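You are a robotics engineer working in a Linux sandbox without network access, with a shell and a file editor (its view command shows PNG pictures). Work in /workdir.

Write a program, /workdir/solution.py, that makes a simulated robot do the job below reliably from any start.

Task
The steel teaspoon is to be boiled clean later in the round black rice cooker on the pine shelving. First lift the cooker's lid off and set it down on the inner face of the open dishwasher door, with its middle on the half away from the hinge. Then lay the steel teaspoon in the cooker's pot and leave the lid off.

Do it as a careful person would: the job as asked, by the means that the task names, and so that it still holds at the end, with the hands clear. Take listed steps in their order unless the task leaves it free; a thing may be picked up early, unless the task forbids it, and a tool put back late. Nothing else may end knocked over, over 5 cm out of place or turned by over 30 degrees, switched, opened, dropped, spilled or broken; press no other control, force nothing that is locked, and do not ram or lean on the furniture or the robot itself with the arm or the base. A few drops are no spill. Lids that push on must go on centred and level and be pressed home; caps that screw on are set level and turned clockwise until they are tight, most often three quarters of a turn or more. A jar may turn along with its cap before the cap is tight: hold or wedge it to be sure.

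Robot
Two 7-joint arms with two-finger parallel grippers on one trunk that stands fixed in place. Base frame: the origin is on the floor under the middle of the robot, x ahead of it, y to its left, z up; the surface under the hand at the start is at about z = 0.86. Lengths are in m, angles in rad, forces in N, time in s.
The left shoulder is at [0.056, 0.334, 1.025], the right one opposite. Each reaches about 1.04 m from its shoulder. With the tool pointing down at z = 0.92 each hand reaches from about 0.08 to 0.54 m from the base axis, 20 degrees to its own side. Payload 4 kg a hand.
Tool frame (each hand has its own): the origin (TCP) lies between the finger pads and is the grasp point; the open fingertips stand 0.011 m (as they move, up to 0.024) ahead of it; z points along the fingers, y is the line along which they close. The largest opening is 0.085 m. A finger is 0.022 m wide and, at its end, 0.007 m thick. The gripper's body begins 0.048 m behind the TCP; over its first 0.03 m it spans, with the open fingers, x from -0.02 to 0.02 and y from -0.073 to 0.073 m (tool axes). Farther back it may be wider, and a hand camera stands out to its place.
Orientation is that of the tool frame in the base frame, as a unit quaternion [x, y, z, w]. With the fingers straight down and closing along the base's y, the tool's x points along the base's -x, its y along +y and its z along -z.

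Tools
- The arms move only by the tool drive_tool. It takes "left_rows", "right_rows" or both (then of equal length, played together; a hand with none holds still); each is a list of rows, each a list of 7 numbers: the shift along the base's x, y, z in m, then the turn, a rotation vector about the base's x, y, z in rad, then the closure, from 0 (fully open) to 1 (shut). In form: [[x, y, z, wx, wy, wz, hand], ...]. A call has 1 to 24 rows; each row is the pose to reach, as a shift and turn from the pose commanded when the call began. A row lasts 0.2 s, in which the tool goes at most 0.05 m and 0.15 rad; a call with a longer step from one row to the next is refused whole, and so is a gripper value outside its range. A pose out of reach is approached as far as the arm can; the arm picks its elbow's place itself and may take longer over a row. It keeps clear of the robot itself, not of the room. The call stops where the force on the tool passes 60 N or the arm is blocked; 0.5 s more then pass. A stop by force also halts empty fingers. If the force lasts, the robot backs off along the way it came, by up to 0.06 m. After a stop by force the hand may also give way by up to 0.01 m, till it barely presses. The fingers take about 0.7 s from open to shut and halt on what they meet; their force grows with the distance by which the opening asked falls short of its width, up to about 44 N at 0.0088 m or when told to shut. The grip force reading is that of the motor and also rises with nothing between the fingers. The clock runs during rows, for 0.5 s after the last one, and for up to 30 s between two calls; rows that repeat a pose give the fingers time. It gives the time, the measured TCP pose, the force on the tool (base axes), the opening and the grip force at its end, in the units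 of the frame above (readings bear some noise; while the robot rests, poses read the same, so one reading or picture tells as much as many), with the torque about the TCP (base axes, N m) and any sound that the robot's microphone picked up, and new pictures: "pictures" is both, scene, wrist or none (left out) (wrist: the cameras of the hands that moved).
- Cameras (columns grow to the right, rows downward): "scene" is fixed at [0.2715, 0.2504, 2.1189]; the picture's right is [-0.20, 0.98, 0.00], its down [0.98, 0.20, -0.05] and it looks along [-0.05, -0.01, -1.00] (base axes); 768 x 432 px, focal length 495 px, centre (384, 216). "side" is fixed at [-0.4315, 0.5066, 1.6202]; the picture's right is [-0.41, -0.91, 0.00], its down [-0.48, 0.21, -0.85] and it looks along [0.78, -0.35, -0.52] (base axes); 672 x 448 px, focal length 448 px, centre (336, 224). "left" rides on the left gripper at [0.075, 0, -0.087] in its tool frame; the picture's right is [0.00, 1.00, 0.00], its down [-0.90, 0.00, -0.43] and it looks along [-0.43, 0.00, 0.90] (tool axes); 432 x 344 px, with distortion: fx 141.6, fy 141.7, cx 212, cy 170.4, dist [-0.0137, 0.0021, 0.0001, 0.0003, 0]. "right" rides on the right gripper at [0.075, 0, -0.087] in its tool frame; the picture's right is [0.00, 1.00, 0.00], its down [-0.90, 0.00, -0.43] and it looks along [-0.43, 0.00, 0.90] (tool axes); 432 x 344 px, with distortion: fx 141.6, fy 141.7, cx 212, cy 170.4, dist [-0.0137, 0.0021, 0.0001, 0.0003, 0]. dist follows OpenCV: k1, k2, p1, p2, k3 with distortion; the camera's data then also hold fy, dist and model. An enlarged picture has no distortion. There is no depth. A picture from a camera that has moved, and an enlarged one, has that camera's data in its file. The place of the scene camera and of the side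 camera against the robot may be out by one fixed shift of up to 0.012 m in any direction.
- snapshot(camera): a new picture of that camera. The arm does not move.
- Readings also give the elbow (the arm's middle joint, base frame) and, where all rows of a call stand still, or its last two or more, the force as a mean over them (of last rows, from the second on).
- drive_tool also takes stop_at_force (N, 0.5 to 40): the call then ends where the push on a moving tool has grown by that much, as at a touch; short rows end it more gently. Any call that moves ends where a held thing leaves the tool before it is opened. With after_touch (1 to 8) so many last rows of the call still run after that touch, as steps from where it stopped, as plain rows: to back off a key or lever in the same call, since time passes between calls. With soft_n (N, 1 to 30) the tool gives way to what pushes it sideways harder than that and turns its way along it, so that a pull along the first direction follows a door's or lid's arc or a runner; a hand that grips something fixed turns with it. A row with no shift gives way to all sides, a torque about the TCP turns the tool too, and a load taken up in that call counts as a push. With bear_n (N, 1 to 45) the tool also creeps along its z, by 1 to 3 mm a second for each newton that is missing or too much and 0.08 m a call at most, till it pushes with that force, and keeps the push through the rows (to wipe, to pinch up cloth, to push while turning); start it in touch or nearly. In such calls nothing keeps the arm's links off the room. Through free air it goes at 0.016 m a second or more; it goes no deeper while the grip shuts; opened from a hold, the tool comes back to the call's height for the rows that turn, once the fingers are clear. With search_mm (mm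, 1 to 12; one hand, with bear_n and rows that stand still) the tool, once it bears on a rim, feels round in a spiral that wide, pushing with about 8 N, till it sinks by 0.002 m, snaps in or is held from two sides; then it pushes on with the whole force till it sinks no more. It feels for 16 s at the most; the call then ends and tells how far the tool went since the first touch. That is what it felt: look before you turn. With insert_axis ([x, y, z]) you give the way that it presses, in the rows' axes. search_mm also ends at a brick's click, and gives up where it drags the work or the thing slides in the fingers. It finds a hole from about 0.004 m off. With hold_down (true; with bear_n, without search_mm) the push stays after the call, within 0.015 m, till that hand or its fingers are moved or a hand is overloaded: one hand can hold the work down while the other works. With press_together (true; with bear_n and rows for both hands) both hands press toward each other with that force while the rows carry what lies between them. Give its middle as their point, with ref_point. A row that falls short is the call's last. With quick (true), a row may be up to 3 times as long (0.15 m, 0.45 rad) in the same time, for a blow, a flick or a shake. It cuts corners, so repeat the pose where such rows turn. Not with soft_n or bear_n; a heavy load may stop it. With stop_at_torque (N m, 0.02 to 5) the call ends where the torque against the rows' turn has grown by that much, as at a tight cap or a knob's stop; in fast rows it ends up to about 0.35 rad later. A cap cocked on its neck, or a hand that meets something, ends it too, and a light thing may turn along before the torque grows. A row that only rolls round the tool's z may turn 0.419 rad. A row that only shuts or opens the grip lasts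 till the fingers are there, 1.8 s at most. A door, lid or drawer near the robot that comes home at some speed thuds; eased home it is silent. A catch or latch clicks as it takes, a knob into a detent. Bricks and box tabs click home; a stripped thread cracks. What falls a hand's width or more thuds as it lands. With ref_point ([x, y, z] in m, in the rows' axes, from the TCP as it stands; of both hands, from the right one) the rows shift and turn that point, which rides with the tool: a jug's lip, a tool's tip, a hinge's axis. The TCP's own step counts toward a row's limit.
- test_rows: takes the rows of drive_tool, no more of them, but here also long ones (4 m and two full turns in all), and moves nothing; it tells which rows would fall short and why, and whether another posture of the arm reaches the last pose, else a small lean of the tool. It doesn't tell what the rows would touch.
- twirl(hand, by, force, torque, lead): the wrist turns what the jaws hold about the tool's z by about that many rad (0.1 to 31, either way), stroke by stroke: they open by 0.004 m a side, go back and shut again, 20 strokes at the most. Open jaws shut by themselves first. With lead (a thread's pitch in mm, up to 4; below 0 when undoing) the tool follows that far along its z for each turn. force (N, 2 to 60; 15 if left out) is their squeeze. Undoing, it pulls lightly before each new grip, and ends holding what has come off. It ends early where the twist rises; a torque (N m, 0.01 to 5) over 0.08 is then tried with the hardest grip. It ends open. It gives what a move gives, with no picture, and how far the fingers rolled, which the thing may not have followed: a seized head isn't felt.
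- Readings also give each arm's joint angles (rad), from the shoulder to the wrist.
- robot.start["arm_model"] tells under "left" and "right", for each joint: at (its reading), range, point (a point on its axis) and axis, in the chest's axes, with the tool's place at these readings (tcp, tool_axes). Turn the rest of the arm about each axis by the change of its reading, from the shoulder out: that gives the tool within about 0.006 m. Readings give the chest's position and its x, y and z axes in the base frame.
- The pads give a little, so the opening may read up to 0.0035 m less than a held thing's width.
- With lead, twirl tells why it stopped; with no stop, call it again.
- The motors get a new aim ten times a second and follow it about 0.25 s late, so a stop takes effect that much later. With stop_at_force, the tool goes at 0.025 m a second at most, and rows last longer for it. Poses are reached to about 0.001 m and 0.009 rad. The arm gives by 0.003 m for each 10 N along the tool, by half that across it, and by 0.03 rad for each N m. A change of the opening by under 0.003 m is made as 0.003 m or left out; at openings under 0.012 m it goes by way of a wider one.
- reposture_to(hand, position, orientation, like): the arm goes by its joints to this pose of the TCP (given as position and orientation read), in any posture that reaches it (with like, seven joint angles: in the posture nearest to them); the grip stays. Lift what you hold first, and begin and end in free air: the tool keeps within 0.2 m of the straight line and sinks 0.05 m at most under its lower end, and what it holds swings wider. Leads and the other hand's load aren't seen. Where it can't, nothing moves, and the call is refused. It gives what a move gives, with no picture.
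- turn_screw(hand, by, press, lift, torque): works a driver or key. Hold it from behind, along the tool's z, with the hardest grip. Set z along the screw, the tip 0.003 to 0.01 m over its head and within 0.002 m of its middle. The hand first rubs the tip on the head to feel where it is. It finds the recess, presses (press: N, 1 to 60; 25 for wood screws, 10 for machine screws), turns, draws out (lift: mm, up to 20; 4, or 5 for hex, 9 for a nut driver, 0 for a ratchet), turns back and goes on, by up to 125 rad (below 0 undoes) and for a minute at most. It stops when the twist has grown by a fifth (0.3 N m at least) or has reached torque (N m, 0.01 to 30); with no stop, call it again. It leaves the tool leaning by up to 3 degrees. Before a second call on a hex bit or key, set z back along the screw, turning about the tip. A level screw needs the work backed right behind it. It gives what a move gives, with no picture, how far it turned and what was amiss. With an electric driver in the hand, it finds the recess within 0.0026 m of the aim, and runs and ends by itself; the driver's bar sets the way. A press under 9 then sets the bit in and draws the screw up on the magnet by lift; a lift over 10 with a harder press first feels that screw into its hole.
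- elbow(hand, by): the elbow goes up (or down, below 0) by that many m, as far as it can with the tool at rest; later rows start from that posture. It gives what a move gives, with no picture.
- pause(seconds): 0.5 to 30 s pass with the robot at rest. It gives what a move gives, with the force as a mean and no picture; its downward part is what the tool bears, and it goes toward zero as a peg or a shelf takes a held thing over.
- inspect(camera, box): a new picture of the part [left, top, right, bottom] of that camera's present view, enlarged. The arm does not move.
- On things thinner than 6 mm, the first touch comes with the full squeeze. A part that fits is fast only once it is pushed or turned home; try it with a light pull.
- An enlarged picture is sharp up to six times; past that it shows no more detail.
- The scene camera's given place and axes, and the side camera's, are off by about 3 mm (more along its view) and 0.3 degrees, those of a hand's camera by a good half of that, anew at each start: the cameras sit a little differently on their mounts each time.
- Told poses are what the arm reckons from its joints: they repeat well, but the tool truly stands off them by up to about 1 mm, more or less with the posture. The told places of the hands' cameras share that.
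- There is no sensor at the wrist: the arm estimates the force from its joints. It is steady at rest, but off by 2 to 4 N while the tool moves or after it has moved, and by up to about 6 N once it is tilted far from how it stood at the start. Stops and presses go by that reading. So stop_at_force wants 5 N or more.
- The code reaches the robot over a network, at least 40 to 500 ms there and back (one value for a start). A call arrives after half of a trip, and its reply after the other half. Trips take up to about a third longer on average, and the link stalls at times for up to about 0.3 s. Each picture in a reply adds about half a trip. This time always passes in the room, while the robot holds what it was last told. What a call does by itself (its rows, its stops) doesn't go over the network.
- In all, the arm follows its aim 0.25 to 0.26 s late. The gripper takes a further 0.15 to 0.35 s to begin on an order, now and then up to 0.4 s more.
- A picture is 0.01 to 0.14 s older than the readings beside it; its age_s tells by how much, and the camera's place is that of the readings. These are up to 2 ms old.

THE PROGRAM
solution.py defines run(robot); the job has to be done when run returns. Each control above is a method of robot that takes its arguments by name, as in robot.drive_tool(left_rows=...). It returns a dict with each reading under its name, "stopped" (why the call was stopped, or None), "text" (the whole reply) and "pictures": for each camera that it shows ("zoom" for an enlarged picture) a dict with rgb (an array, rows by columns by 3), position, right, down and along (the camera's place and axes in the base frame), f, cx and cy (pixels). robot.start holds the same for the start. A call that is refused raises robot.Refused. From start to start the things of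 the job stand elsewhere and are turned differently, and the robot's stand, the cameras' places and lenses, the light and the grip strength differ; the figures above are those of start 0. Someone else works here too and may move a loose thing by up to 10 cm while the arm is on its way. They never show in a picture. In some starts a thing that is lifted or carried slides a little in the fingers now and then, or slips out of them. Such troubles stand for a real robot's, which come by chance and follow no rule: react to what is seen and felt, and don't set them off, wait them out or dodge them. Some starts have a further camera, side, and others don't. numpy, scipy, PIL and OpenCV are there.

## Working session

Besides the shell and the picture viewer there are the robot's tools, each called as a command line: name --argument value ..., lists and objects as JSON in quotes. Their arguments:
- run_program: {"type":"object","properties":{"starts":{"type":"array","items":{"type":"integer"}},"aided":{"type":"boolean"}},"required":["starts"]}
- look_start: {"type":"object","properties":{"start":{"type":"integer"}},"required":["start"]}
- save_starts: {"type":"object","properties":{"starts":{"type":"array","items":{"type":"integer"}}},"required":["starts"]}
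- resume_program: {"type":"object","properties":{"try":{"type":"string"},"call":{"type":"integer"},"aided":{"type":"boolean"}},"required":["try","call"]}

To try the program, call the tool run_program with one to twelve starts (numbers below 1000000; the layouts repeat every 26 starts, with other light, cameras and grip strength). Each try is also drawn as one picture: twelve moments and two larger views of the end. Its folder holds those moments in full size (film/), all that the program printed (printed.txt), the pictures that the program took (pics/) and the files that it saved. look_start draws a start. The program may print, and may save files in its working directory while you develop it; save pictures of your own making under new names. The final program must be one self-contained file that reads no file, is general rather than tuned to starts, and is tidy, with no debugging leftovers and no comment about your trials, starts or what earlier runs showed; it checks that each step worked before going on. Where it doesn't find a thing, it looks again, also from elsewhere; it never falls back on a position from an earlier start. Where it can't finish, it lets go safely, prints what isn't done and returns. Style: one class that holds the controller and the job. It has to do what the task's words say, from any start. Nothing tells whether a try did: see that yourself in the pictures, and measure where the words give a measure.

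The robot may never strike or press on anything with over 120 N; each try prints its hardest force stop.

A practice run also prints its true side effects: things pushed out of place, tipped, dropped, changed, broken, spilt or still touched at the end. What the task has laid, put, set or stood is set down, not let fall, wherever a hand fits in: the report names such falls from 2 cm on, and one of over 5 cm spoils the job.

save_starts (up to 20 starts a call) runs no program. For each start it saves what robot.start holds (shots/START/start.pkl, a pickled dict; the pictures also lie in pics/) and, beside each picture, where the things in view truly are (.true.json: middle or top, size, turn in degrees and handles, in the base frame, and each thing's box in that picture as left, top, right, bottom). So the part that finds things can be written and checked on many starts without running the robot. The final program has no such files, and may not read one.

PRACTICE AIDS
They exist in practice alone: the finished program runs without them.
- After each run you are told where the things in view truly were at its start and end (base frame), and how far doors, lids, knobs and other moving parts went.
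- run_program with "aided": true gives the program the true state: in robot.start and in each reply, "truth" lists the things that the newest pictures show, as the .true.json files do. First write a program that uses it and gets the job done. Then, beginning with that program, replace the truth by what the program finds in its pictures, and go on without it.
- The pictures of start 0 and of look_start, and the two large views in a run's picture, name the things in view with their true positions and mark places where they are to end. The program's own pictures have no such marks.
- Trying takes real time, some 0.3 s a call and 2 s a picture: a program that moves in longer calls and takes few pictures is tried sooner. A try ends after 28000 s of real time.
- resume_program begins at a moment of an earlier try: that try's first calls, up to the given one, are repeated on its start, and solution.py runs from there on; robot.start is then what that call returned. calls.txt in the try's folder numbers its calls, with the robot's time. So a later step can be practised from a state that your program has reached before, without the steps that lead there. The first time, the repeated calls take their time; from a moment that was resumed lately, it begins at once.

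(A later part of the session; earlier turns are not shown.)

run_program --starts '[3,5,8,10,12,16,17,20,25,63]' --aided true

```text
start 3: the program ran to its end; ended at 168 s after 79 calls; force stops 0; side effects: none; picture: runs/014_start3/film.png
truly, at the start (base frame, m): rice cooker lid middle [0.623, 0.269, 1.01], turned -1.0 degrees; open dishwasher door top [0.205, -0.049, 1.008], turned 0.0 degrees; teaspoon middle [0.306, 0.621, 1.085], turned 45.0 degrees; towel roll middle [0.566, -0.27, 1.051]; sugar jar middle [0.517, 0.312, 1.511], turned -90.0 degrees; vinegar mister button middle [0.653, -0.38, 0.981], slid to -0.0 (shut 0.0, open 0.004); vinegar mister cap middle [0.653, -0.38, 0.978], turned -70.0 degrees; wooden scrubbing brush middle [0.49, -0.52, 0.907], turned 0.0 degrees; rice jar middle [0.506, 0.442, 1.509], turned -90.0 degrees; dishwasher door middle [0.281, -0.05, 0.987], turned to 89.0 degrees (shut 0.0, open 89.0); sump cover middle [0.535, -0.077, 0.987], turned 0.0 degrees; water mister button middle [0.684, -0.429, 0.981], slid to -0.0 (shut 0.0, open 0.004); water mister cap middle [0.684, -0.429, 0.978], turned -70.0 degrees; lentils jar middle [0.533, 0.152, 1.526], turned -88.0 degrees; vinegar mister middle [0.653, -0.38, 0.915], turned -70.0 degrees; lid middle [0.48, -0.172, 0.812], turned 0.0 degrees
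truly, at the end (base frame, m): rice cooker lid middle [0.229, -0.042, 1.041], turned -60.0 degrees; open dishwasher door top [0.205, -0.049, 1.008], turned 0.0 degrees; towel roll middle [0.566, -0.27, 1.051]; vinegar mister button middle [0.653, -0.38, 0.981], slid to -0.0 (shut 0.0, open 0.004); vinegar mister cap middle [0.653, -0.38, 0.978], turned -70.0 degrees; wooden scrubbing brush middle [0.49, -0.52, 0.907], turned 0.0 degrees; dishwasher door middle [0.281, -0.049, 0.987], turned to 89.0 degrees (shut 0.0, open 89.0); sump cover middle [0.535, -0.077, 0.987], turned 0.0 degrees; water mister button middle [0.684, -0.429, 0.981], slid to -0.0 (shut 0.0, open 0.004); water mister cap middle [0.684, -0.429, 0.978], turned -70.0 degrees; sugar jar middle [0.517, 0.312, 1.511], turned -90.0 degrees; vinegar mister middle [0.653, -0.38, 0.915], turned -70.0 degrees; rice cooker middle [0.623, 0.269, 0.922], turned -1.0 degrees; lid middle [0.48, -0.172, 0.812], turned 0.0 degrees; tub light button middle [0.479, -0.034, 1.336], slid to -0.0 (shut 0.0, open 0.002); dishwasher filter middle [0.535, 0.041, 0.98], turned 0.0 degrees
truly, parts that move: vinegar mister button slides from 0 (shut) to 4 (open) mm: -0 at the start, -0 to -0 on the way, -0 at the end; dishwasher door turns from 0 (shut) to 89 (open) degrees: 89 at the start, 89 to 89 on the way, 89 at the end; water mister button slides from 0 (shut) to 4 (open) mm: -0 at the start, -0 to -0 on the way, -0 at the end; tub light button slides from 0 (shut) to 2 (open) mm: -0 at the start, -0 to -0 on the way, -0 at the end; rice cooker heat dial turns from 210 (shut) to 0 (open) degrees: 210 at the start, 210 to 210 on the way, 210 at the end; herbs jar lid turns from 0 (shut) to 150 (open) degrees: -0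 at the start, -0 to -0 on the way, -0 at the end; herbs jar clip turns from 0 (shut) to 80 (open) degrees: -0 at the start, -0 to -0 on the way, -0 at the end; chilli jar lid turns from 0 (shut) to 150 (open) degrees: -0 at the start, -0 to -0 on the way, -0 at the end
Done: the lid is on the dishwasher door and the teaspoon is in the pot.

start 5: the program ran to its end; ended at 139 s after 69 calls; force stops 0; side effects: none; picture: runs/014_start5/film.png
truly, at the start (base frame, m): rice cooker lid middle [0.62, 0.32, 1.01], turned -83.0 degrees; open dishwasher door top [0.205, -0.049, 1.008], turned 0.0 degrees; teaspoon middle [0.248, 0.647, 1.085], turned -52.0 degrees; towel roll middle [0.566, -0.27, 1.051]; vinegar mister button middle [0.653, -0.38, 0.981], slid to -0.0 (shut 0.0, open 0.004); vinegar mister cap middle [0.653, -0.38, 0.978], turned -70.0 degrees; wooden scrubbing brush middle [0.49, -0.52, 0.907], turned 0.0 degrees; dishwasher door middle [0.281, -0.05, 0.987], turned to 89.0 degrees (shut 0.0, open 89.0); sugar jar middle [0.517, 0.312, 1.511], turned -90.0 degrees; sump cover middle [0.535, -0.077, 0.987], turned 0.0 degrees; rice jar middle [0.506, 0.442, 1.509], turned -90.0 degrees; water mister cap middle [0.684, -0.429, 0.978], turned -70.0 degrees; vinegar mister middle [0.653, -0.38, 0.915], turned -70.0 degrees; potted plant middle [0.024, 0.609, 1.185], turned 0.0 degrees; tub light button middle [0.479, -0.034, 1.336], slid to -0.0 (shut 0.0, open 0.002); water tank middle [0.527, -0.049, 0.905], slid to 0.0 (shut 0.0, open 0.2)
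truly, at the end (base frame, m): rice cooker lid middle [0.228, -0.045, 1.041], turned -147.0 degrees; open dishwasher door top [0.205, -0.049, 1.008], turned 0.0 degrees; teaspoon middle [0.623, 0.317, 0.922], turned 176.0 degrees; cooker top [0.62, 0.32, 0.915], turned -83.0 degrees; towel roll middle [0.566, -0.27, 1.051]; rice cooker heat dial middle [0.511, 0.308, 0.912], turned to 210.0 degrees (shut 210.0, open 0.0); vinegar mister cap middle [0.653, -0.38, 0.978], turned -70.0 degrees; wooden scrubbing brush middle [0.49, -0.52, 0.907], turned 0.0 degrees; dishwasher door middle [0.281, -0.049, 0.987], turned to 89.0 degrees (shut 0.0, open 89.0); sump cover middle [0.535, -0.077, 0.987], turned 0.0 degrees; water mister cap middle [0.684, -0.429, 0.978], turned -70.0 degrees; sugar jar middle [0.517, 0.312, 1.511], turned -90.0 degrees; rice cooker middle [0.62, 0.32, 0.922], turned -83.0 degrees; vinegar mister middle [0.653, -0.38, 0.915], turned -70.0 degrees; tub light button middle [0.479, -0.034, 1.336], slid to -0.0 (shut 0.0, open 0.002); turmeric jar lid middle [0.501, 0.263, 0.809], turned to -0.0 degrees (shut 0.0, open 150.0)
truly, parts that move: vinegar mister button slides from 0 (shut) to 4 (open) mm: -0 at the start, -0 to -0 on the way, -0 at the end; dishwasher door turns from 0 (shut) to 89 (open) degrees: 89 at the start, 89 to 89 on the way, 89 at the end; tub light button slides from 0 (shut) to 2 (open) mm: -0 at the start, -0 to -0 on the way, -0 at the end; water tank slides from 0 (shut) to 200 (open) mm: 0 at the start, 0 to 0 on the way, 0 at the end; rice cooker heat dial turns from 210 (shut) to 0 (open) degrees: 210 at the start, 210 to 210 on the way, 210 at the end; turmeric jar lid turns from 0 (shut) to 150 (open) degrees: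 -0 at the start, -0 to -0 on the way, -0 at the end
Done: the lid is on the dishwasher door and the teaspoon is in the pot.

start 8: the program ran to its end; ended at 135 s after 69 calls; force stops 0; side effects: none; picture: runs/014_start8/film.png
truly, at the start (base frame, m): rice cooker lid middle [0.583, 0.424, 1.01], turned 0.0 degrees; open dishwasher door top [0.205, -0.049, 1.008], turned 0.0 degrees; teaspoon middle [0.293, 0.661, 1.085], turned -120.0 degrees; towel roll middle [0.566, -0.27, 1.051]; sugar jar middle [0.517, 0.312, 1.511], turned -90.0 degrees; vinegar mister button middle [0.653, -0.38, 0.981], slid to -0.0 (shut 0.0, open 0.004); vinegar mister cap middle [0.653, -0.38, 0.978], turned -70.0 degrees; wooden scrubbing brush middle [0.49, -0.52, 0.907], turned 0.0 degrees; rice jar middle [0.506, 0.442, 1.509], turned -90.0 degrees; dishwasher door middle [0.281, -0.05, 0.987], turned to 89.0 degrees (shut 0.0, open 89.0); sump cover middle [0.535, -0.077, 0.987], turned 0.0 degrees; water mister button middle [0.684, -0.429, 0.981], slid to -0.0 (shut 0.0, open 0.004); water mister cap middle [0.684, -0.429, 0.978], turned -70.0 degrees; vinegar mister middle [0.653, -0.38, 0.915], turned -70.0 degrees; lentils jar middle [0.533, 0.152, 1.526], turned -88.0 degrees; sugar jar clip middle [0.452, 0.312, 1.585], turned to -0.0 degrees (shut 0.0, open 80.0)
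truly, at the end (base frame, m): rice cooker lid middle [0.227, -0.044, 1.041], turned -81.0 degrees; open dishwasher door top [0.205, -0.049, 1.008], turned 0.0 degrees; teaspoon middle [0.585, 0.425, 0.922], turned -169.0 degrees; cooker top [0.583, 0.424, 0.915], turned 0.0 degrees; towel roll middle [0.566, -0.27, 1.051]; vinegar mister cap middle [0.653, -0.38, 0.978], turned -70.0 degrees; wooden scrubbing brush middle [0.49, -0.52, 0.907], turned 0.0 degrees; dishwasher door middle [0.281, -0.049, 0.987], turned to 89.0 degrees (shut 0.0, open 89.0); rice cooker heat dial middle [0.583, 0.314, 0.912], turned to 210.0 degrees (shut 210.0, open 0.0); sump cover middle [0.535, -0.077, 0.987], turned 0.0 degrees; rice cooker middle [0.583, 0.424, 0.922], turned 0.0 degrees; water mister button middle [0.684, -0.429, 0.981], slid to -0.0 (shut 0.0, open 0.004); water mister cap middle [0.684, -0.429, 0.978], turned -70.0 degrees; sugar jar middle [0.517, 0.312, 1.511], turned -90.0 degrees; vinegar mister middle [0.653, -0.38, 0.915], turned -70.0 degrees; lid middle [0.48, -0.172, 0.812], turned 0.0 degrees
truly, parts that move: vinegar mister button slides from 0 (shut) to 4 (open) mm: -0 at the start, -0 to -0 on the way, -0 at the end; dishwasher door turns from 0 (shut) to 89 (open) degrees: 89 at the start, 89 to 89 on the way, 89 at the end; water mister button slides from 0 (shut) to 4 (open) mm: -0 at the start, -0 to -0 on the way, -0 at the end; sugar jar clip turns from 0 (shut) to 80 (open) degrees: -0 at the start, -0 to -0 on the way, -0 at the end; tub light button slides from 0 (shut) to 2 (open) mm: -0 at the start, -0 to -0 on the way, -0 at the end; rice cooker heat dial turns from 210 (shut) to 0 (open) degrees: 210 at the start, 210 to 210 on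 the way, 210 at the end; water tank slides from 0 (shut) to 200 (open) mm: 0 at the start, 0 to 0 on the way, 0 at the end
Done: the lid is on the dishwasher door and the teaspoon is in the pot.

start 10: the program ran to its end; ended at 178 s after 71 calls; force stops 0; side effects: none; picture: runs/014_start10/film.png
truly, at the start (base frame, m): rice cooker lid middle [0.551, 0.352, 1.01], turned -107.0 degrees; open dishwasher door top [0.205, 0.001, 1.008], turned 0.0 degrees; teaspoon middle [0.306, 0.74, 1.085], turned -51.0 degrees; towel roll middle [0.566, -0.22, 1.051]; wooden scrubbing brush middle [0.49, -0.47, 0.907], turned 0.0 degrees; sugar jar middle [0.517, 0.362, 1.511], turned -90.0 degrees; vinegar mister button middle [0.653, -0.33, 0.981], slid to -0.0 (shut 0.0, open 0.004); vinegar mister cap middle [0.653, -0.33, 0.978], turned -70.0 degrees; water mister cap middle [0.684, -0.379, 0.978], turned -70.0 degrees; lentils jar middle [0.533, 0.202, 1.526], turned -88.0 degrees; rice jar middle [0.506, 0.492, 1.509], turned -90.0 degrees; vinegar mister middle [0.653, -0.33, 0.915], turned -70.0 degrees; rice cooker heat dial middle [0.447, 0.385, 0.912], turned to 210.0 degrees (shut 210.0, open 0.0); sugar jar clip middle [0.452, 0.362, 1.585], turned to -0.0 degrees (shut 0.0, open 80.0); sump cover middle [0.535, -0.027, 0.987], turned 0.0 degrees; dishwasher door middle [0.281, 0.0, 0.987], turned to 89.0 degrees (shut 0.0, open 89.0)
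truly, at the end (base frame, m): rice cooker lid middle [0.231, 0.006, 1.041], turned -172.0 degrees; open dishwasher door top [0.205, 0.001, 1.008], turned 0.0 degrees; teaspoon middle [0.555, 0.349, 0.922], turned 178.0 degrees; cooker top [0.551, 0.352, 0.915], turned -107.0 degrees; towel roll middle [0.566, -0.22, 1.051]; rice cooker heat dial middle [0.447, 0.385, 0.912], turned to 210.0 degrees (shut 210.0, open 0.0); wooden scrubbing brush middle [0.49, -0.47, 0.907], turned 0.0 degrees; rice cooker middle [0.551, 0.352, 0.922], turned -107.0 degrees; vinegar mister button middle [0.653, -0.33, 0.981], slid to -0.0 (shut 0.0, open 0.004); vinegar mister cap middle [0.653, -0.33, 0.978], turned -70.0 degrees; water mister cap middle [0.684, -0.379, 0.978], turned -70.0 degrees; sugar jar middle [0.517, 0.362, 1.511], turned -90.0 degrees; vinegar mister middle [0.653, -0.33, 0.915], turned -70.0 degrees; sump cover middle [0.535, -0.027, 0.987], turned 0.0 degrees; dishwasher door middle [0.281, 0.001, 0.987], turned to 89.0 degrees (shut 0.0, open 89.0); turmeric jar lid middle [0.501, 0.313, 0.809], turned to -0.0 degrees (shut 0.0, open 150.0)
truly, parts that move: vinegar mister button slides from 0 (shut) to 4 (open) mm: -0 at the start, -0 to -0 on the way, -0 at the end; rice cooker heat dial turns from 210 (shut) to 0 (open) degrees: 210 at the start, 210 to 210 on the way, 210 at the end; sugar jar clip turns from 0 (shut) to 80 (open) degrees: -0 at the start, -0 to -0 on the way, -0 at the end; dishwasher door turns from 0 (shut) to 89 (open) degrees: 89 at the start, 89 to 89 on the way, 89 at the end; turmeric jar lid turns from 0 (shut) to 150 (open) degrees: -0 at the start, -0 to -0 on the way, -0 at the end; herbs jar lid turns from 0 (shut) to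 150 (open) degrees: -0 at the start, -0 to -0 on the way, -0 at the end; turmeric jar clip turns from 0 (shut) to 80 (open) degrees: -0 at the start, -0 to -0 on the way, -0 at the end; herbs jar clip turns from 0 (shut) to 80 (open) degrees: -0 at the start, -0 to -0 on the way, -0 at the end
Done: the lid is on the dishwasher door and the teaspoon is in the pot.

start 12: the program ran to its end; ended at 152 s after 68 calls; force stops 0; side effects: none; picture: runs/014_start12/film.png
truly, at the start (base frame, m): rice cooker lid middle [0.587, 0.31, 1.01], turned -7.0 degrees; open dishwasher door top [0.205, -0.049, 1.008], turned 0.0 degrees; teaspoon middle [0.311, 0.621, 1.085], turned 141.0 degrees; towel roll middle [0.566, -0.27, 1.051]; sugar jar middle [0.517, 0.312, 1.511], turned -90.0 degrees; vinegar mister button middle [0.653, -0.38, 0.981], slid to -0.0 (shut 0.0, open 0.004); vinegar mister cap middle [0.653, -0.38, 0.978], turned -70.0 degrees; wooden scrubbing brush middle [0.49, -0.52, 0.907], turned 0.0 degrees; dishwasher door middle [0.281, -0.05, 0.987], turned to 89.0 degrees (shut 0.0, open 89.0); sump cover middle [0.535, -0.077, 0.987], turned 0.0 degrees; water mister cap middle [0.684, -0.429, 0.978], turned -70.0 degrees; lentils jar middle [0.533, 0.152, 1.526], turned -88.0 degrees; vinegar mister middle [0.653, -0.38, 0.915], turned -70.0 degrees; lid middle [0.48, -0.172, 0.812], turned 0.0 degrees; tub light button middle [0.479, -0.034, 1.336], slid to -0.0 (shut 0.0, open 0.002); water tank middle [0.527, -0.049, 0.905], slid to 0.0 (shut 0.0, open 0.2)
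truly, at the end (base frame, m): rice cooker lid middle [0.229, -0.042, 1.041], turned -76.0 degrees; open dishwasher door top [0.205, -0.049, 1.008], turned 0.0 degrees; teaspoon middle [0.59, 0.307, 0.922], turned 175.0 degrees; cooker top [0.587, 0.31, 0.915], turned -7.0 degrees; towel roll middle [0.566, -0.27, 1.051]; vinegar mister button middle [0.653, -0.38, 0.981], slid to -0.0 (shut 0.0, open 0.004); vinegar mister cap middle [0.653, -0.38, 0.978], turned -70.0 degrees; wooden scrubbing brush middle [0.49, -0.52, 0.907], turned 0.0 degrees; dishwasher door middle [0.281, -0.049, 0.987], turned to 89.0 degrees (shut 0.0, open 89.0); rice cooker middle [0.587, 0.31, 0.922], turned -7.0 degrees; sump cover middle [0.535, -0.077, 0.987], turned 0.0 degrees; rice cooker heat dial middle [0.573, 0.201, 0.912], turned to 210.0 degrees (shut 210.0, open 0.0); water mister button middle [0.684, -0.429, 0.981], slid to -0.0 (shut 0.0, open 0.004); water mister cap middle [0.684, -0.429, 0.978], turned -70.0 degrees; sugar jar middle [0.517, 0.312, 1.511], turned -90.0 degrees; vinegar mister middle [0.653, -0.38, 0.915], turned -70.0 degrees
truly, parts that move: vinegar mister button slides from 0 (shut) to 4 (open) mm: -0 at the start, -0 to -0 on the way, -0 at the end; dishwasher door turns from 0 (shut) to 89 (open) degrees: 89 at the start, 89 to 89 on the way, 89 at the end; tub light button slides from 0 (shut) to 2 (open) mm: -0 at the start, -0 to -0 on the way, -0 at the end; water tank slides from 0 (shut) to 200 (open) mm: 0 at the start, 0 to 0 on the way, 0 at the end; rice cooker heat dial turns from 210 (shut) to 0 (open) degrees: 210 at the start, 210 to 210 on the way, 210 at the end; water mister button slides from 0 (shut) to 4 (open) mm: -0 at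 the start, -0 to -0 on the way, -0 at the end
Done: the lid is on the dishwasher door and the teaspoon is in the pot.

start 16: the program ran to its end; ended at 206 s after 104 calls; force stops 0; side effects: none; picture: runs/014_start16/film.png
truly, at the start (base frame, m): rice cooker lid middle [0.644, 0.442, 1.01], turned -69.0 degrees; open dishwasher door top [0.255, 0.001, 1.008], turned 0.0 degrees; teaspoon middle [0.319, 0.735, 1.085], turned 153.0 degrees; towel roll middle [0.616, -0.22, 1.051]; wooden scrubbing brush middle [0.54, -0.47, 0.907], turned 0.0 degrees; sugar jar middle [0.567, 0.362, 1.511], turned -90.0 degrees; dishwasher door middle [0.331, 0.0, 0.987], turned to 89.0 degrees (shut 0.0, open 89.0); lentils jar middle [0.583, 0.202, 1.526], turned -88.0 degrees; rice jar middle [0.556, 0.492, 1.509], turned -90.0 degrees; sugar jar clip middle [0.502, 0.362, 1.585], turned to -0.0 degrees (shut 0.0, open 80.0); tub light button middle [0.529, 0.016, 1.336], slid to -0.0 (shut 0.0, open 0.002); water mister cap middle [0.734, -0.379, 0.978], turned -70.0 degrees; sump cover middle [0.585, -0.027, 0.987], turned 0.0 degrees; vinegar mister middle [0.703, -0.33, 0.915], turned -70.0 degrees; lid middle [0.53, -0.122, 0.812], turned 0.0 degrees; rice cooker heat dial middle [0.541, 0.403, 0.912], turned to 210.0 degrees (shut 210.0, open 0.0)
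truly, at the end (base frame, m): rice cooker lid middle [0.281, 0.005, 1.041], turned -132.0 degrees; open dishwasher door top [0.255, 0.001, 1.008], turned 0.0 degrees; teaspoon middle [0.648, 0.44, 0.922], turned -173.0 degrees; cooker top [0.644, 0.442, 0.915], turned -69.0 degrees; rice cooker heat dial middle [0.541, 0.403, 0.912], turned to 210.0 degrees (shut 210.0, open 0.0); towel roll middle [0.616, -0.22, 1.051]; wooden scrubbing brush middle [0.54, -0.47, 0.907], turned 0.0 degrees; rice cooker middle [0.644, 0.442, 0.922], turned -69.0 degrees; sugar jar middle [0.567, 0.362, 1.511], turned -90.0 degrees; dishwasher door middle [0.331, 0.001, 0.987], turned to 89.0 degrees (shut 0.0, open 89.0); turmeric jar lid middle [0.551, 0.313, 0.809], turned to -0.0 degrees (shut 0.0, open 150.0); dishwasher filter middle [0.585, 0.091, 0.98], turned 0.0 degrees; turmeric jar clip middle [0.516, 0.293, 0.787], turned to -0.0 degrees (shut 0.0, open 80.0); water mister cap middle [0.734, -0.379, 0.978], turned -70.0 degrees; rice jar middle [0.556, 0.492, 1.509], turned -90.0 degrees; sump cover middle [0.585, -0.027, 0.987], turned 0.0 degrees
truly, parts that move: dishwasher door turns from 0 (shut) to 89 (open) degrees: 89 at the start, 89 to 89 on the way, 89 at the end; sugar jar clip turns from 0 (shut) to 80 (open) degrees: -0 at the start, -0 to -0 on the way, -0 at the end; tub light button slides from 0 (shut) to 2 (open) mm: -0 at the start, -0 to -0 on the way, -0 at the end; rice cooker heat dial turns from 210 (shut) to 0 (open) degrees: 210 at the start, 210 to 210 on the way, 210 at the end; buckwheat jar clip turns from 0 (shut) to 80 (open) degrees: -0 at the start, -0 to -0 on the way, -0 at the end; turmeric jar lid turns from 0 (shut) to 150 (open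) degrees: -0 at the start, -0 to -0 on the way, -0 at the end; herbs jar lid turns from 0 (shut) to 150 (open) degrees: -0 at the start, -0 to -0 on the way, -0 at the end; water tank slides from 0 (shut) to 200 (open) mm: 0 at the start, 0 to 0 on the way, 0 at the end
Done: the lid is on the dishwasher door and the teaspoon is in the pot.

start 17: the program ran to its end; ended at 246 s after 128 calls; force stops 0; side effects: none; picture: runs/014_start17/film.png
truly, at the start (base frame, m): rice cooker lid middle [0.631, 0.37, 1.01], turned -113.0 degrees; open dishwasher door top [0.255, 0.001, 1.008], turned 0.0 degrees; teaspoon middle [0.305, 0.716, 1.085], turned -23.0 degrees; towel roll middle [0.616, -0.22, 1.051]; wooden scrubbing brush middle [0.54, -0.47, 0.907], turned 0.0 degrees; sugar jar middle [0.567, 0.362, 1.511], turned -90.0 degrees; vinegar mister cap middle [0.703, -0.33, 0.978], turned -70.0 degrees; dishwasher door middle [0.331, 0.0, 0.987], turned to 89.0 degrees (shut 0.0, open 89.0); lentils jar middle [0.583, 0.202, 1.526], turned -88.0 degrees; rice jar middle [0.556, 0.492, 1.509], turned -90.0 degrees; water mister cap middle [0.734, -0.379, 0.978], turned -70.0 degrees; sump cover middle [0.585, -0.027, 0.987], turned 0.0 degrees; vinegar mister middle [0.703, -0.33, 0.915], turned -70.0 degrees; tub light button middle [0.529, 0.016, 1.336], slid to -0.0 (shut 0.0, open 0.002); rice cooker heat dial middle [0.53, 0.413, 0.912], turned to 210.0 degrees (shut 210.0, open 0.0); lid middle [0.53, -0.122, 0.812], turned 0.0 degrees
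truly, at the end (base frame, m): rice cooker lid middle [0.281, 0.004, 1.041], turned -172.0 degrees; open dishwasher door top [0.255, 0.001, 1.008], turned 0.0 degrees; teaspoon middle [0.634, 0.368, 0.922], turned -176.0 degrees; cooker top [0.631, 0.37, 0.915], turned -113.0 degrees; rice cooker heat dial middle [0.53, 0.413, 0.912], turned to 210.0 degrees (shut 210.0, open 0.0); towel roll middle [0.616, -0.22, 1.051]; wooden scrubbing brush middle [0.54, -0.47, 0.907], turned 0.0 degrees; rice cooker middle [0.631, 0.37, 0.922], turned -113.0 degrees; sugar jar middle [0.567, 0.362, 1.511], turned -90.0 degrees; vinegar mister cap middle [0.703, -0.33, 0.978], turned -70.0 degrees; dishwasher door middle [0.331, 0.001, 0.987], turned to 89.0 degrees (shut 0.0, open 89.0); turmeric jar lid middle [0.551, 0.313, 0.809], turned to -0.0 degrees (shut 0.0, open 150.0); dishwasher filter middle [0.585, 0.091, 0.98], turned 0.0 degrees; turmeric jar clip middle [0.516, 0.293, 0.787], turned to -0.0 degrees (shut 0.0, open 80.0); rice jar middle [0.556, 0.492, 1.509], turned -90.0 degrees; water mister cap middle [0.734, -0.379, 0.978], turned -70.0 degrees
truly, parts that move: dishwasher door turns from 0 (shut) to 89 (open) degrees: 89 at the start, 89 to 89 on the way, 89 at the end; tub light button slides from 0 (shut) to 2 (open) mm: -0 at the start, -0 to -0 on the way, -0 at the end; rice cooker heat dial turns from 210 (shut) to 0 (open) degrees: 210 at the start, 210 to 210 on the way, 210 at the end; buckwheat jar clip turns from 0 (shut) to 80 (open) degrees: -0 at the start, -0 to -0 on the way, -0 at the end; turmeric jar lid turns from 0 (shut) to 150 (open) degrees: -0 at the start, -0 to -0 on the way, -0 at the end; herbs jar lid turns from 0 (shut)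 to 150 (open) degrees: -0 at the start, -0 to -0 on the way, -0 at the end; herbs jar clip turns from 0 (shut) to 80 (open) degrees: -0 at the start, -0 to -0 on the way, -0 at the end; chilli jar lid turns from 0 (shut) to 150 (open) degrees: -0 at the start, -0 to -0 on the way, -0 at the end
Done: the lid is on the dishwasher door and the teaspoon is in the pot.

start 20: the program ran to its end; ended at 149 s after 72 calls; force stops 0; side effects: none; picture: runs/014_start20/film.png
truly, at the start (base frame, m): rice cooker lid middle [0.606, 0.441, 1.01], turned 27.0 degrees; open dishwasher door top [0.205, 0.001, 1.008], turned 0.0 degrees; teaspoon middle [0.273, 0.744, 1.085], turned 129.0 degrees; towel roll middle [0.566, -0.22, 1.051]; sugar jar middle [0.517, 0.362, 1.511], turned -90.0 degrees; wooden scrubbing brush middle [0.49, -0.47, 0.907], turned 0.0 degrees; rice jar middle [0.506, 0.492, 1.509], turned -90.0 degrees; vinegar mister button middle [0.653, -0.33, 0.981], slid to -0.0 (shut 0.0, open 0.004); vinegar mister cap middle [0.653, -0.33, 0.978], turned -70.0 degrees; lentils jar middle [0.533, 0.202, 1.526], turned -88.0 degrees; water mister button middle [0.684, -0.379, 0.981], slid to -0.0 (shut 0.0, open 0.004); sugar jar clip middle [0.452, 0.362, 1.585], turned to -0.0 degrees (shut 0.0, open 80.0); water mister cap middle [0.684, -0.379, 0.978], turned -70.0 degrees; rice jar clip middle [0.45, 0.492, 1.582], turned to -0.0 degrees (shut 0.0, open 80.0); soap mister button middle [0.7, -0.322, 0.981], slid to -0.0 (shut 0.0, open 0.004); soap mister cap middle [0.7, -0.322, 0.978], turned -70.0 degrees
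truly, at the end (base frame, m): rice cooker lid middle [0.229, 0.007, 1.041], turned -47.0 degrees; open dishwasher door top [0.205, 0.001, 1.008], turned 0.0 degrees; teaspoon middle [0.609, 0.442, 0.922], turned -167.0 degrees; cooker top [0.606, 0.441, 0.915], turned 27.0 degrees; towel roll middle [0.566, -0.22, 1.051]; wooden scrubbing brush middle [0.49, -0.47, 0.907], turned 0.0 degrees; vinegar mister button middle [0.653, -0.33, 0.981], slid to -0.0 (shut 0.0, open 0.004); vinegar mister cap middle [0.653, -0.33, 0.978], turned -70.0 degrees; water mister cap middle [0.684, -0.379, 0.978], turned -70.0 degrees; rice cooker middle [0.606, 0.441, 0.922], turned 27.0 degrees; soap mister cap middle [0.7, -0.322, 0.978], turned -70.0 degrees; sugar jar middle [0.517, 0.362, 1.511], turned -90.0 degrees; vinegar mister middle [0.653, -0.33, 0.915], turned -70.0 degrees; sump cover middle [0.535, -0.027, 0.987], turned 0.0 degrees; dishwasher door middle [0.281, 0.001, 0.987], turned to 89.0 degrees (shut 0.0, open 89.0); dishwasher filter middle [0.535, 0.091, 0.98], turned 0.0 degrees
truly, parts that move: vinegar mister button slides from 0 (shut) to 4 (open) mm: -0 at the start, -0 to -0 on the way, -0 at the end; water mister button slides from 0 (shut) to 4 (open) mm: -0 at the start, -0 to -0 on the way, -0 at the end; sugar jar clip turns from 0 (shut) to 80 (open) degrees: -0 at the start, -0 to -0 on the way, -0 at the end; rice jar clip turns from 0 (shut) to 80 (open) degrees: -0 at the start, -0 to -0 on the way, -0 at the end; soap mister button slides from 0 (shut) to 4 (open) mm: -0 at the start, -0 to -0 on the way, -0 at the end; dishwasher door turns from 0 (shut) to 89 (open) degrees: 89 at the start, 89 to 89 on the way, 89 at the end; tub light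 button slides from 0 (shut) to 2 (open) mm: -0 at the start, -0 to -0 on the way, -0 at the end; rice cooker heat dial turns from 210 (shut) to 0 (open) degrees: 210 at the start, 210 to 210 on the way, 210 at the end
Done: the lid is on the dishwasher door and the teaspoon is in the pot.

start 25: the program ran to its end; ended at 219 s after 102 calls; force stops 0; side effects: none; picture: runs/014_start25/film.png
truly, at the start (base frame, m): rice cooker lid middle [0.584, 0.367, 1.01], turned 37.0 degrees; open dishwasher door top [0.205, 0.001, 1.008], turned 0.0 degrees; teaspoon middle [0.255, 0.744, 1.085], turned -84.0 degrees; towel roll middle [0.566, -0.22, 1.051]; wooden scrubbing brush middle [0.49, -0.47, 0.907], turned 0.0 degrees; vinegar mister button middle [0.653, -0.33, 0.981], slid to -0.0 (shut 0.0, open 0.004); vinegar mister cap middle [0.653, -0.33, 0.978], turned -70.0 degrees; sugar jar middle [0.517, 0.362, 1.511], turned -90.0 degrees; water mister button middle [0.684, -0.379, 0.981], slid to -0.0 (shut 0.0, open 0.004); water mister cap middle [0.684, -0.379, 0.978], turned -70.0 degrees; rice jar middle [0.506, 0.492, 1.509], turned -90.0 degrees; soap mister button middle [0.7, -0.322, 0.981], slid to -0.0 (shut 0.0, open 0.004); soap mister cap middle [0.7, -0.322, 0.978], turned -70.0 degrees; vinegar mister middle [0.653, -0.33, 0.915], turned -70.0 degrees; lentils jar middle [0.533, 0.202, 1.526], turned -88.0 degrees; sugar jar clip middle [0.452, 0.362, 1.585], turned to -0.0 degrees (shut 0.0, open 80.0)
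truly, at the end (base frame, m): rice cooker lid middle [0.231, 0.005, 1.041], turned -29.0 degrees; open dishwasher door top [0.205, 0.001, 1.008], turned 0.0 degrees; teaspoon middle [0.587, 0.368, 0.922], turned -175.0 degrees; cooker top [0.584, 0.367, 0.915], turned 37.0 degrees; towel roll middle [0.566, -0.22, 1.051]; wooden scrubbing brush middle [0.49, -0.47, 0.907], turned 0.0 degrees; vinegar mister button middle [0.653, -0.33, 0.981], slid to -0.0 (shut 0.0, open 0.004); vinegar mister cap middle [0.653, -0.33, 0.978], turned -70.0 degrees; rice cooker middle [0.584, 0.367, 0.922], turned 37.0 degrees; water mister button middle [0.684, -0.379, 0.981], slid to -0.0 (shut 0.0, open 0.004); water mister cap middle [0.684, -0.379, 0.978], turned -70.0 degrees; sugar jar middle [0.517, 0.362, 1.511], turned -90.0 degrees; soap mister button middle [0.7, -0.322, 0.981], slid to -0.0 (shut 0.0, open 0.004); soap mister cap middle [0.7, -0.322, 0.978], turned -70.0 degrees; vinegar mister middle [0.653, -0.33, 0.915], turned -70.0 degrees; sump cover middle [0.535, -0.027, 0.987], turned 0.0 degrees
truly, parts that move: vinegar mister button slides from 0 (shut) to 4 (open) mm: -0 at the start, -0 to -0 on the way, -0 at the end; water mister button slides from 0 (shut) to 4 (open) mm: -0 at the start, -0 to -0 on the way, -0 at the end; soap mister button slides from 0 (shut) to 4 (open) mm: -0 at the start, -0 to -0 on the way, -0 at the end; sugar jar clip turns from 0 (shut) to 80 (open) degrees: -0 at the start, -0 to -0 on the way, -0 at the end; dishwasher door turns from 0 (shut) to 89 (open) degrees: 89 at the start, 89 to 89 on the way, 89 at the end; tub light button slides from 0 (shut) to 2 (open) mm: -0 at the start, -0 to -0 on the way, -0 at the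 end; rice cooker heat dial turns from 210 (shut) to 0 (open) degrees: 210 at the start, 210 to 210 on the way, 210 at the end; turmeric jar lid turns from 0 (shut) to 150 (open) degrees: -0 at the start, -0 to -0 on the way, -0 at the end
Done: the lid is on the dishwasher door and the teaspoon is in the pot.

start 63: the program ran to its end; ended at 157 s after 78 calls; force stops 0; side effects: none; picture: runs/014_start63/film.png
truly, at the start (base frame, m): rice cooker lid middle [0.653, 0.389, 1.01], turned -7.0 degrees; open dishwasher door top [0.205, -0.049, 1.008], turned 0.0 degrees; teaspoon middle [0.25, 0.694, 1.085], turned 118.0 degrees; towel roll middle [0.566, -0.27, 1.051]; vinegar mister button middle [0.653, -0.38, 0.981], slid to -0.0 (shut 0.0, open 0.004); vinegar mister cap middle [0.653, -0.38, 0.978], turned -70.0 degrees; wooden scrubbing brush middle [0.49, -0.52, 0.907], turned 0.0 degrees; dishwasher door middle [0.281, -0.05, 0.987], turned to 89.0 degrees (shut 0.0, open 89.0); sump cover middle [0.535, -0.077, 0.987], turned 0.0 degrees; sugar jar middle [0.517, 0.312, 1.511], turned -90.0 degrees; rice jar middle [0.506, 0.442, 1.509], turned -90.0 degrees; water mister button middle [0.684, -0.429, 0.981], slid to -0.0 (shut 0.0, open 0.004); potted plant middle [0.024, 0.609, 1.185], turned 0.0 degrees; water mister cap middle [0.684, -0.429, 0.978], turned -70.0 degrees; vinegar mister middle [0.653, -0.38, 0.915], turned -70.0 degrees; lid middle [0.48, -0.172, 0.812], turned 0.0 degrees
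truly, at the end (base frame, m): rice cooker lid middle [0.23, -0.041, 1.041], turned -80.0 degrees; open dishwasher door top [0.205, -0.049, 1.008], turned 0.0 degrees; teaspoon middle [0.655, 0.388, 0.922], turned -173.0 degrees; cooker top [0.653, 0.389, 0.915], turned -7.0 degrees; towel roll middle [0.566, -0.27, 1.051]; vinegar mister button middle [0.653, -0.38, 0.981], slid to -0.0 (shut 0.0, open 0.004); vinegar mister cap middle [0.653, -0.38, 0.978], turned -70.0 degrees; wooden scrubbing brush middle [0.49, -0.52, 0.907], turned 0.0 degrees; dishwasher door middle [0.281, -0.049, 0.987], turned to 89.0 degrees (shut 0.0, open 89.0); sump cover middle [0.535, -0.077, 0.987], turned 0.0 degrees; water mister button middle [0.684, -0.429, 0.981], slid to -0.0 (shut 0.0, open 0.004); water mister cap middle [0.684, -0.429, 0.978], turned -70.0 degrees; sugar jar middle [0.517, 0.312, 1.511], turned -90.0 degrees; vinegar mister middle [0.653, -0.38, 0.915], turned -70.0 degrees; lid middle [0.48, -0.172, 0.812], turned 0.0 degrees; rice cooker heat dial middle [0.639, 0.28, 0.912], turned to 210.0 degrees (shut 210.0, open 0.0)
truly, parts that move: vinegar mister button slides from 0 (shut) to 4 (open) mm: -0 at the start, -0 to -0 on the way, -0 at the end; dishwasher door turns from 0 (shut) to 89 (open) degrees: 89 at the start, 89 to 89 on the way, 89 at the end; water mister button slides from 0 (shut) to 4 (open) mm: -0 at the start, -0 to -0 on the way, -0 at the end; tub light button slides from 0 (shut) to 2 (open) mm: -0 at the start, -0 to -0 on the way, -0 at the end; rice cooker heat dial turns from 210 (shut) to 0 (open) degrees: 210 at the start, 210 to 210 on the way, 210 at the end; turmeric jar lid turns from 0 (shut) to 150 (open) degrees: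 -0 at the start, -0 to -0 on the way, -0 at the end; water tank slides from 0 (shut) to 200 (open) mm: 0 at the start, 0 to 0 on the way, 0 at the end; herbs jar lid turns from 0 (shut) to 150 (open) degrees: -0 at the start, -0 to -0 on the way, -0 at the end
Done: the lid is on the dishwasher door and the teaspoon is in the pot.
```

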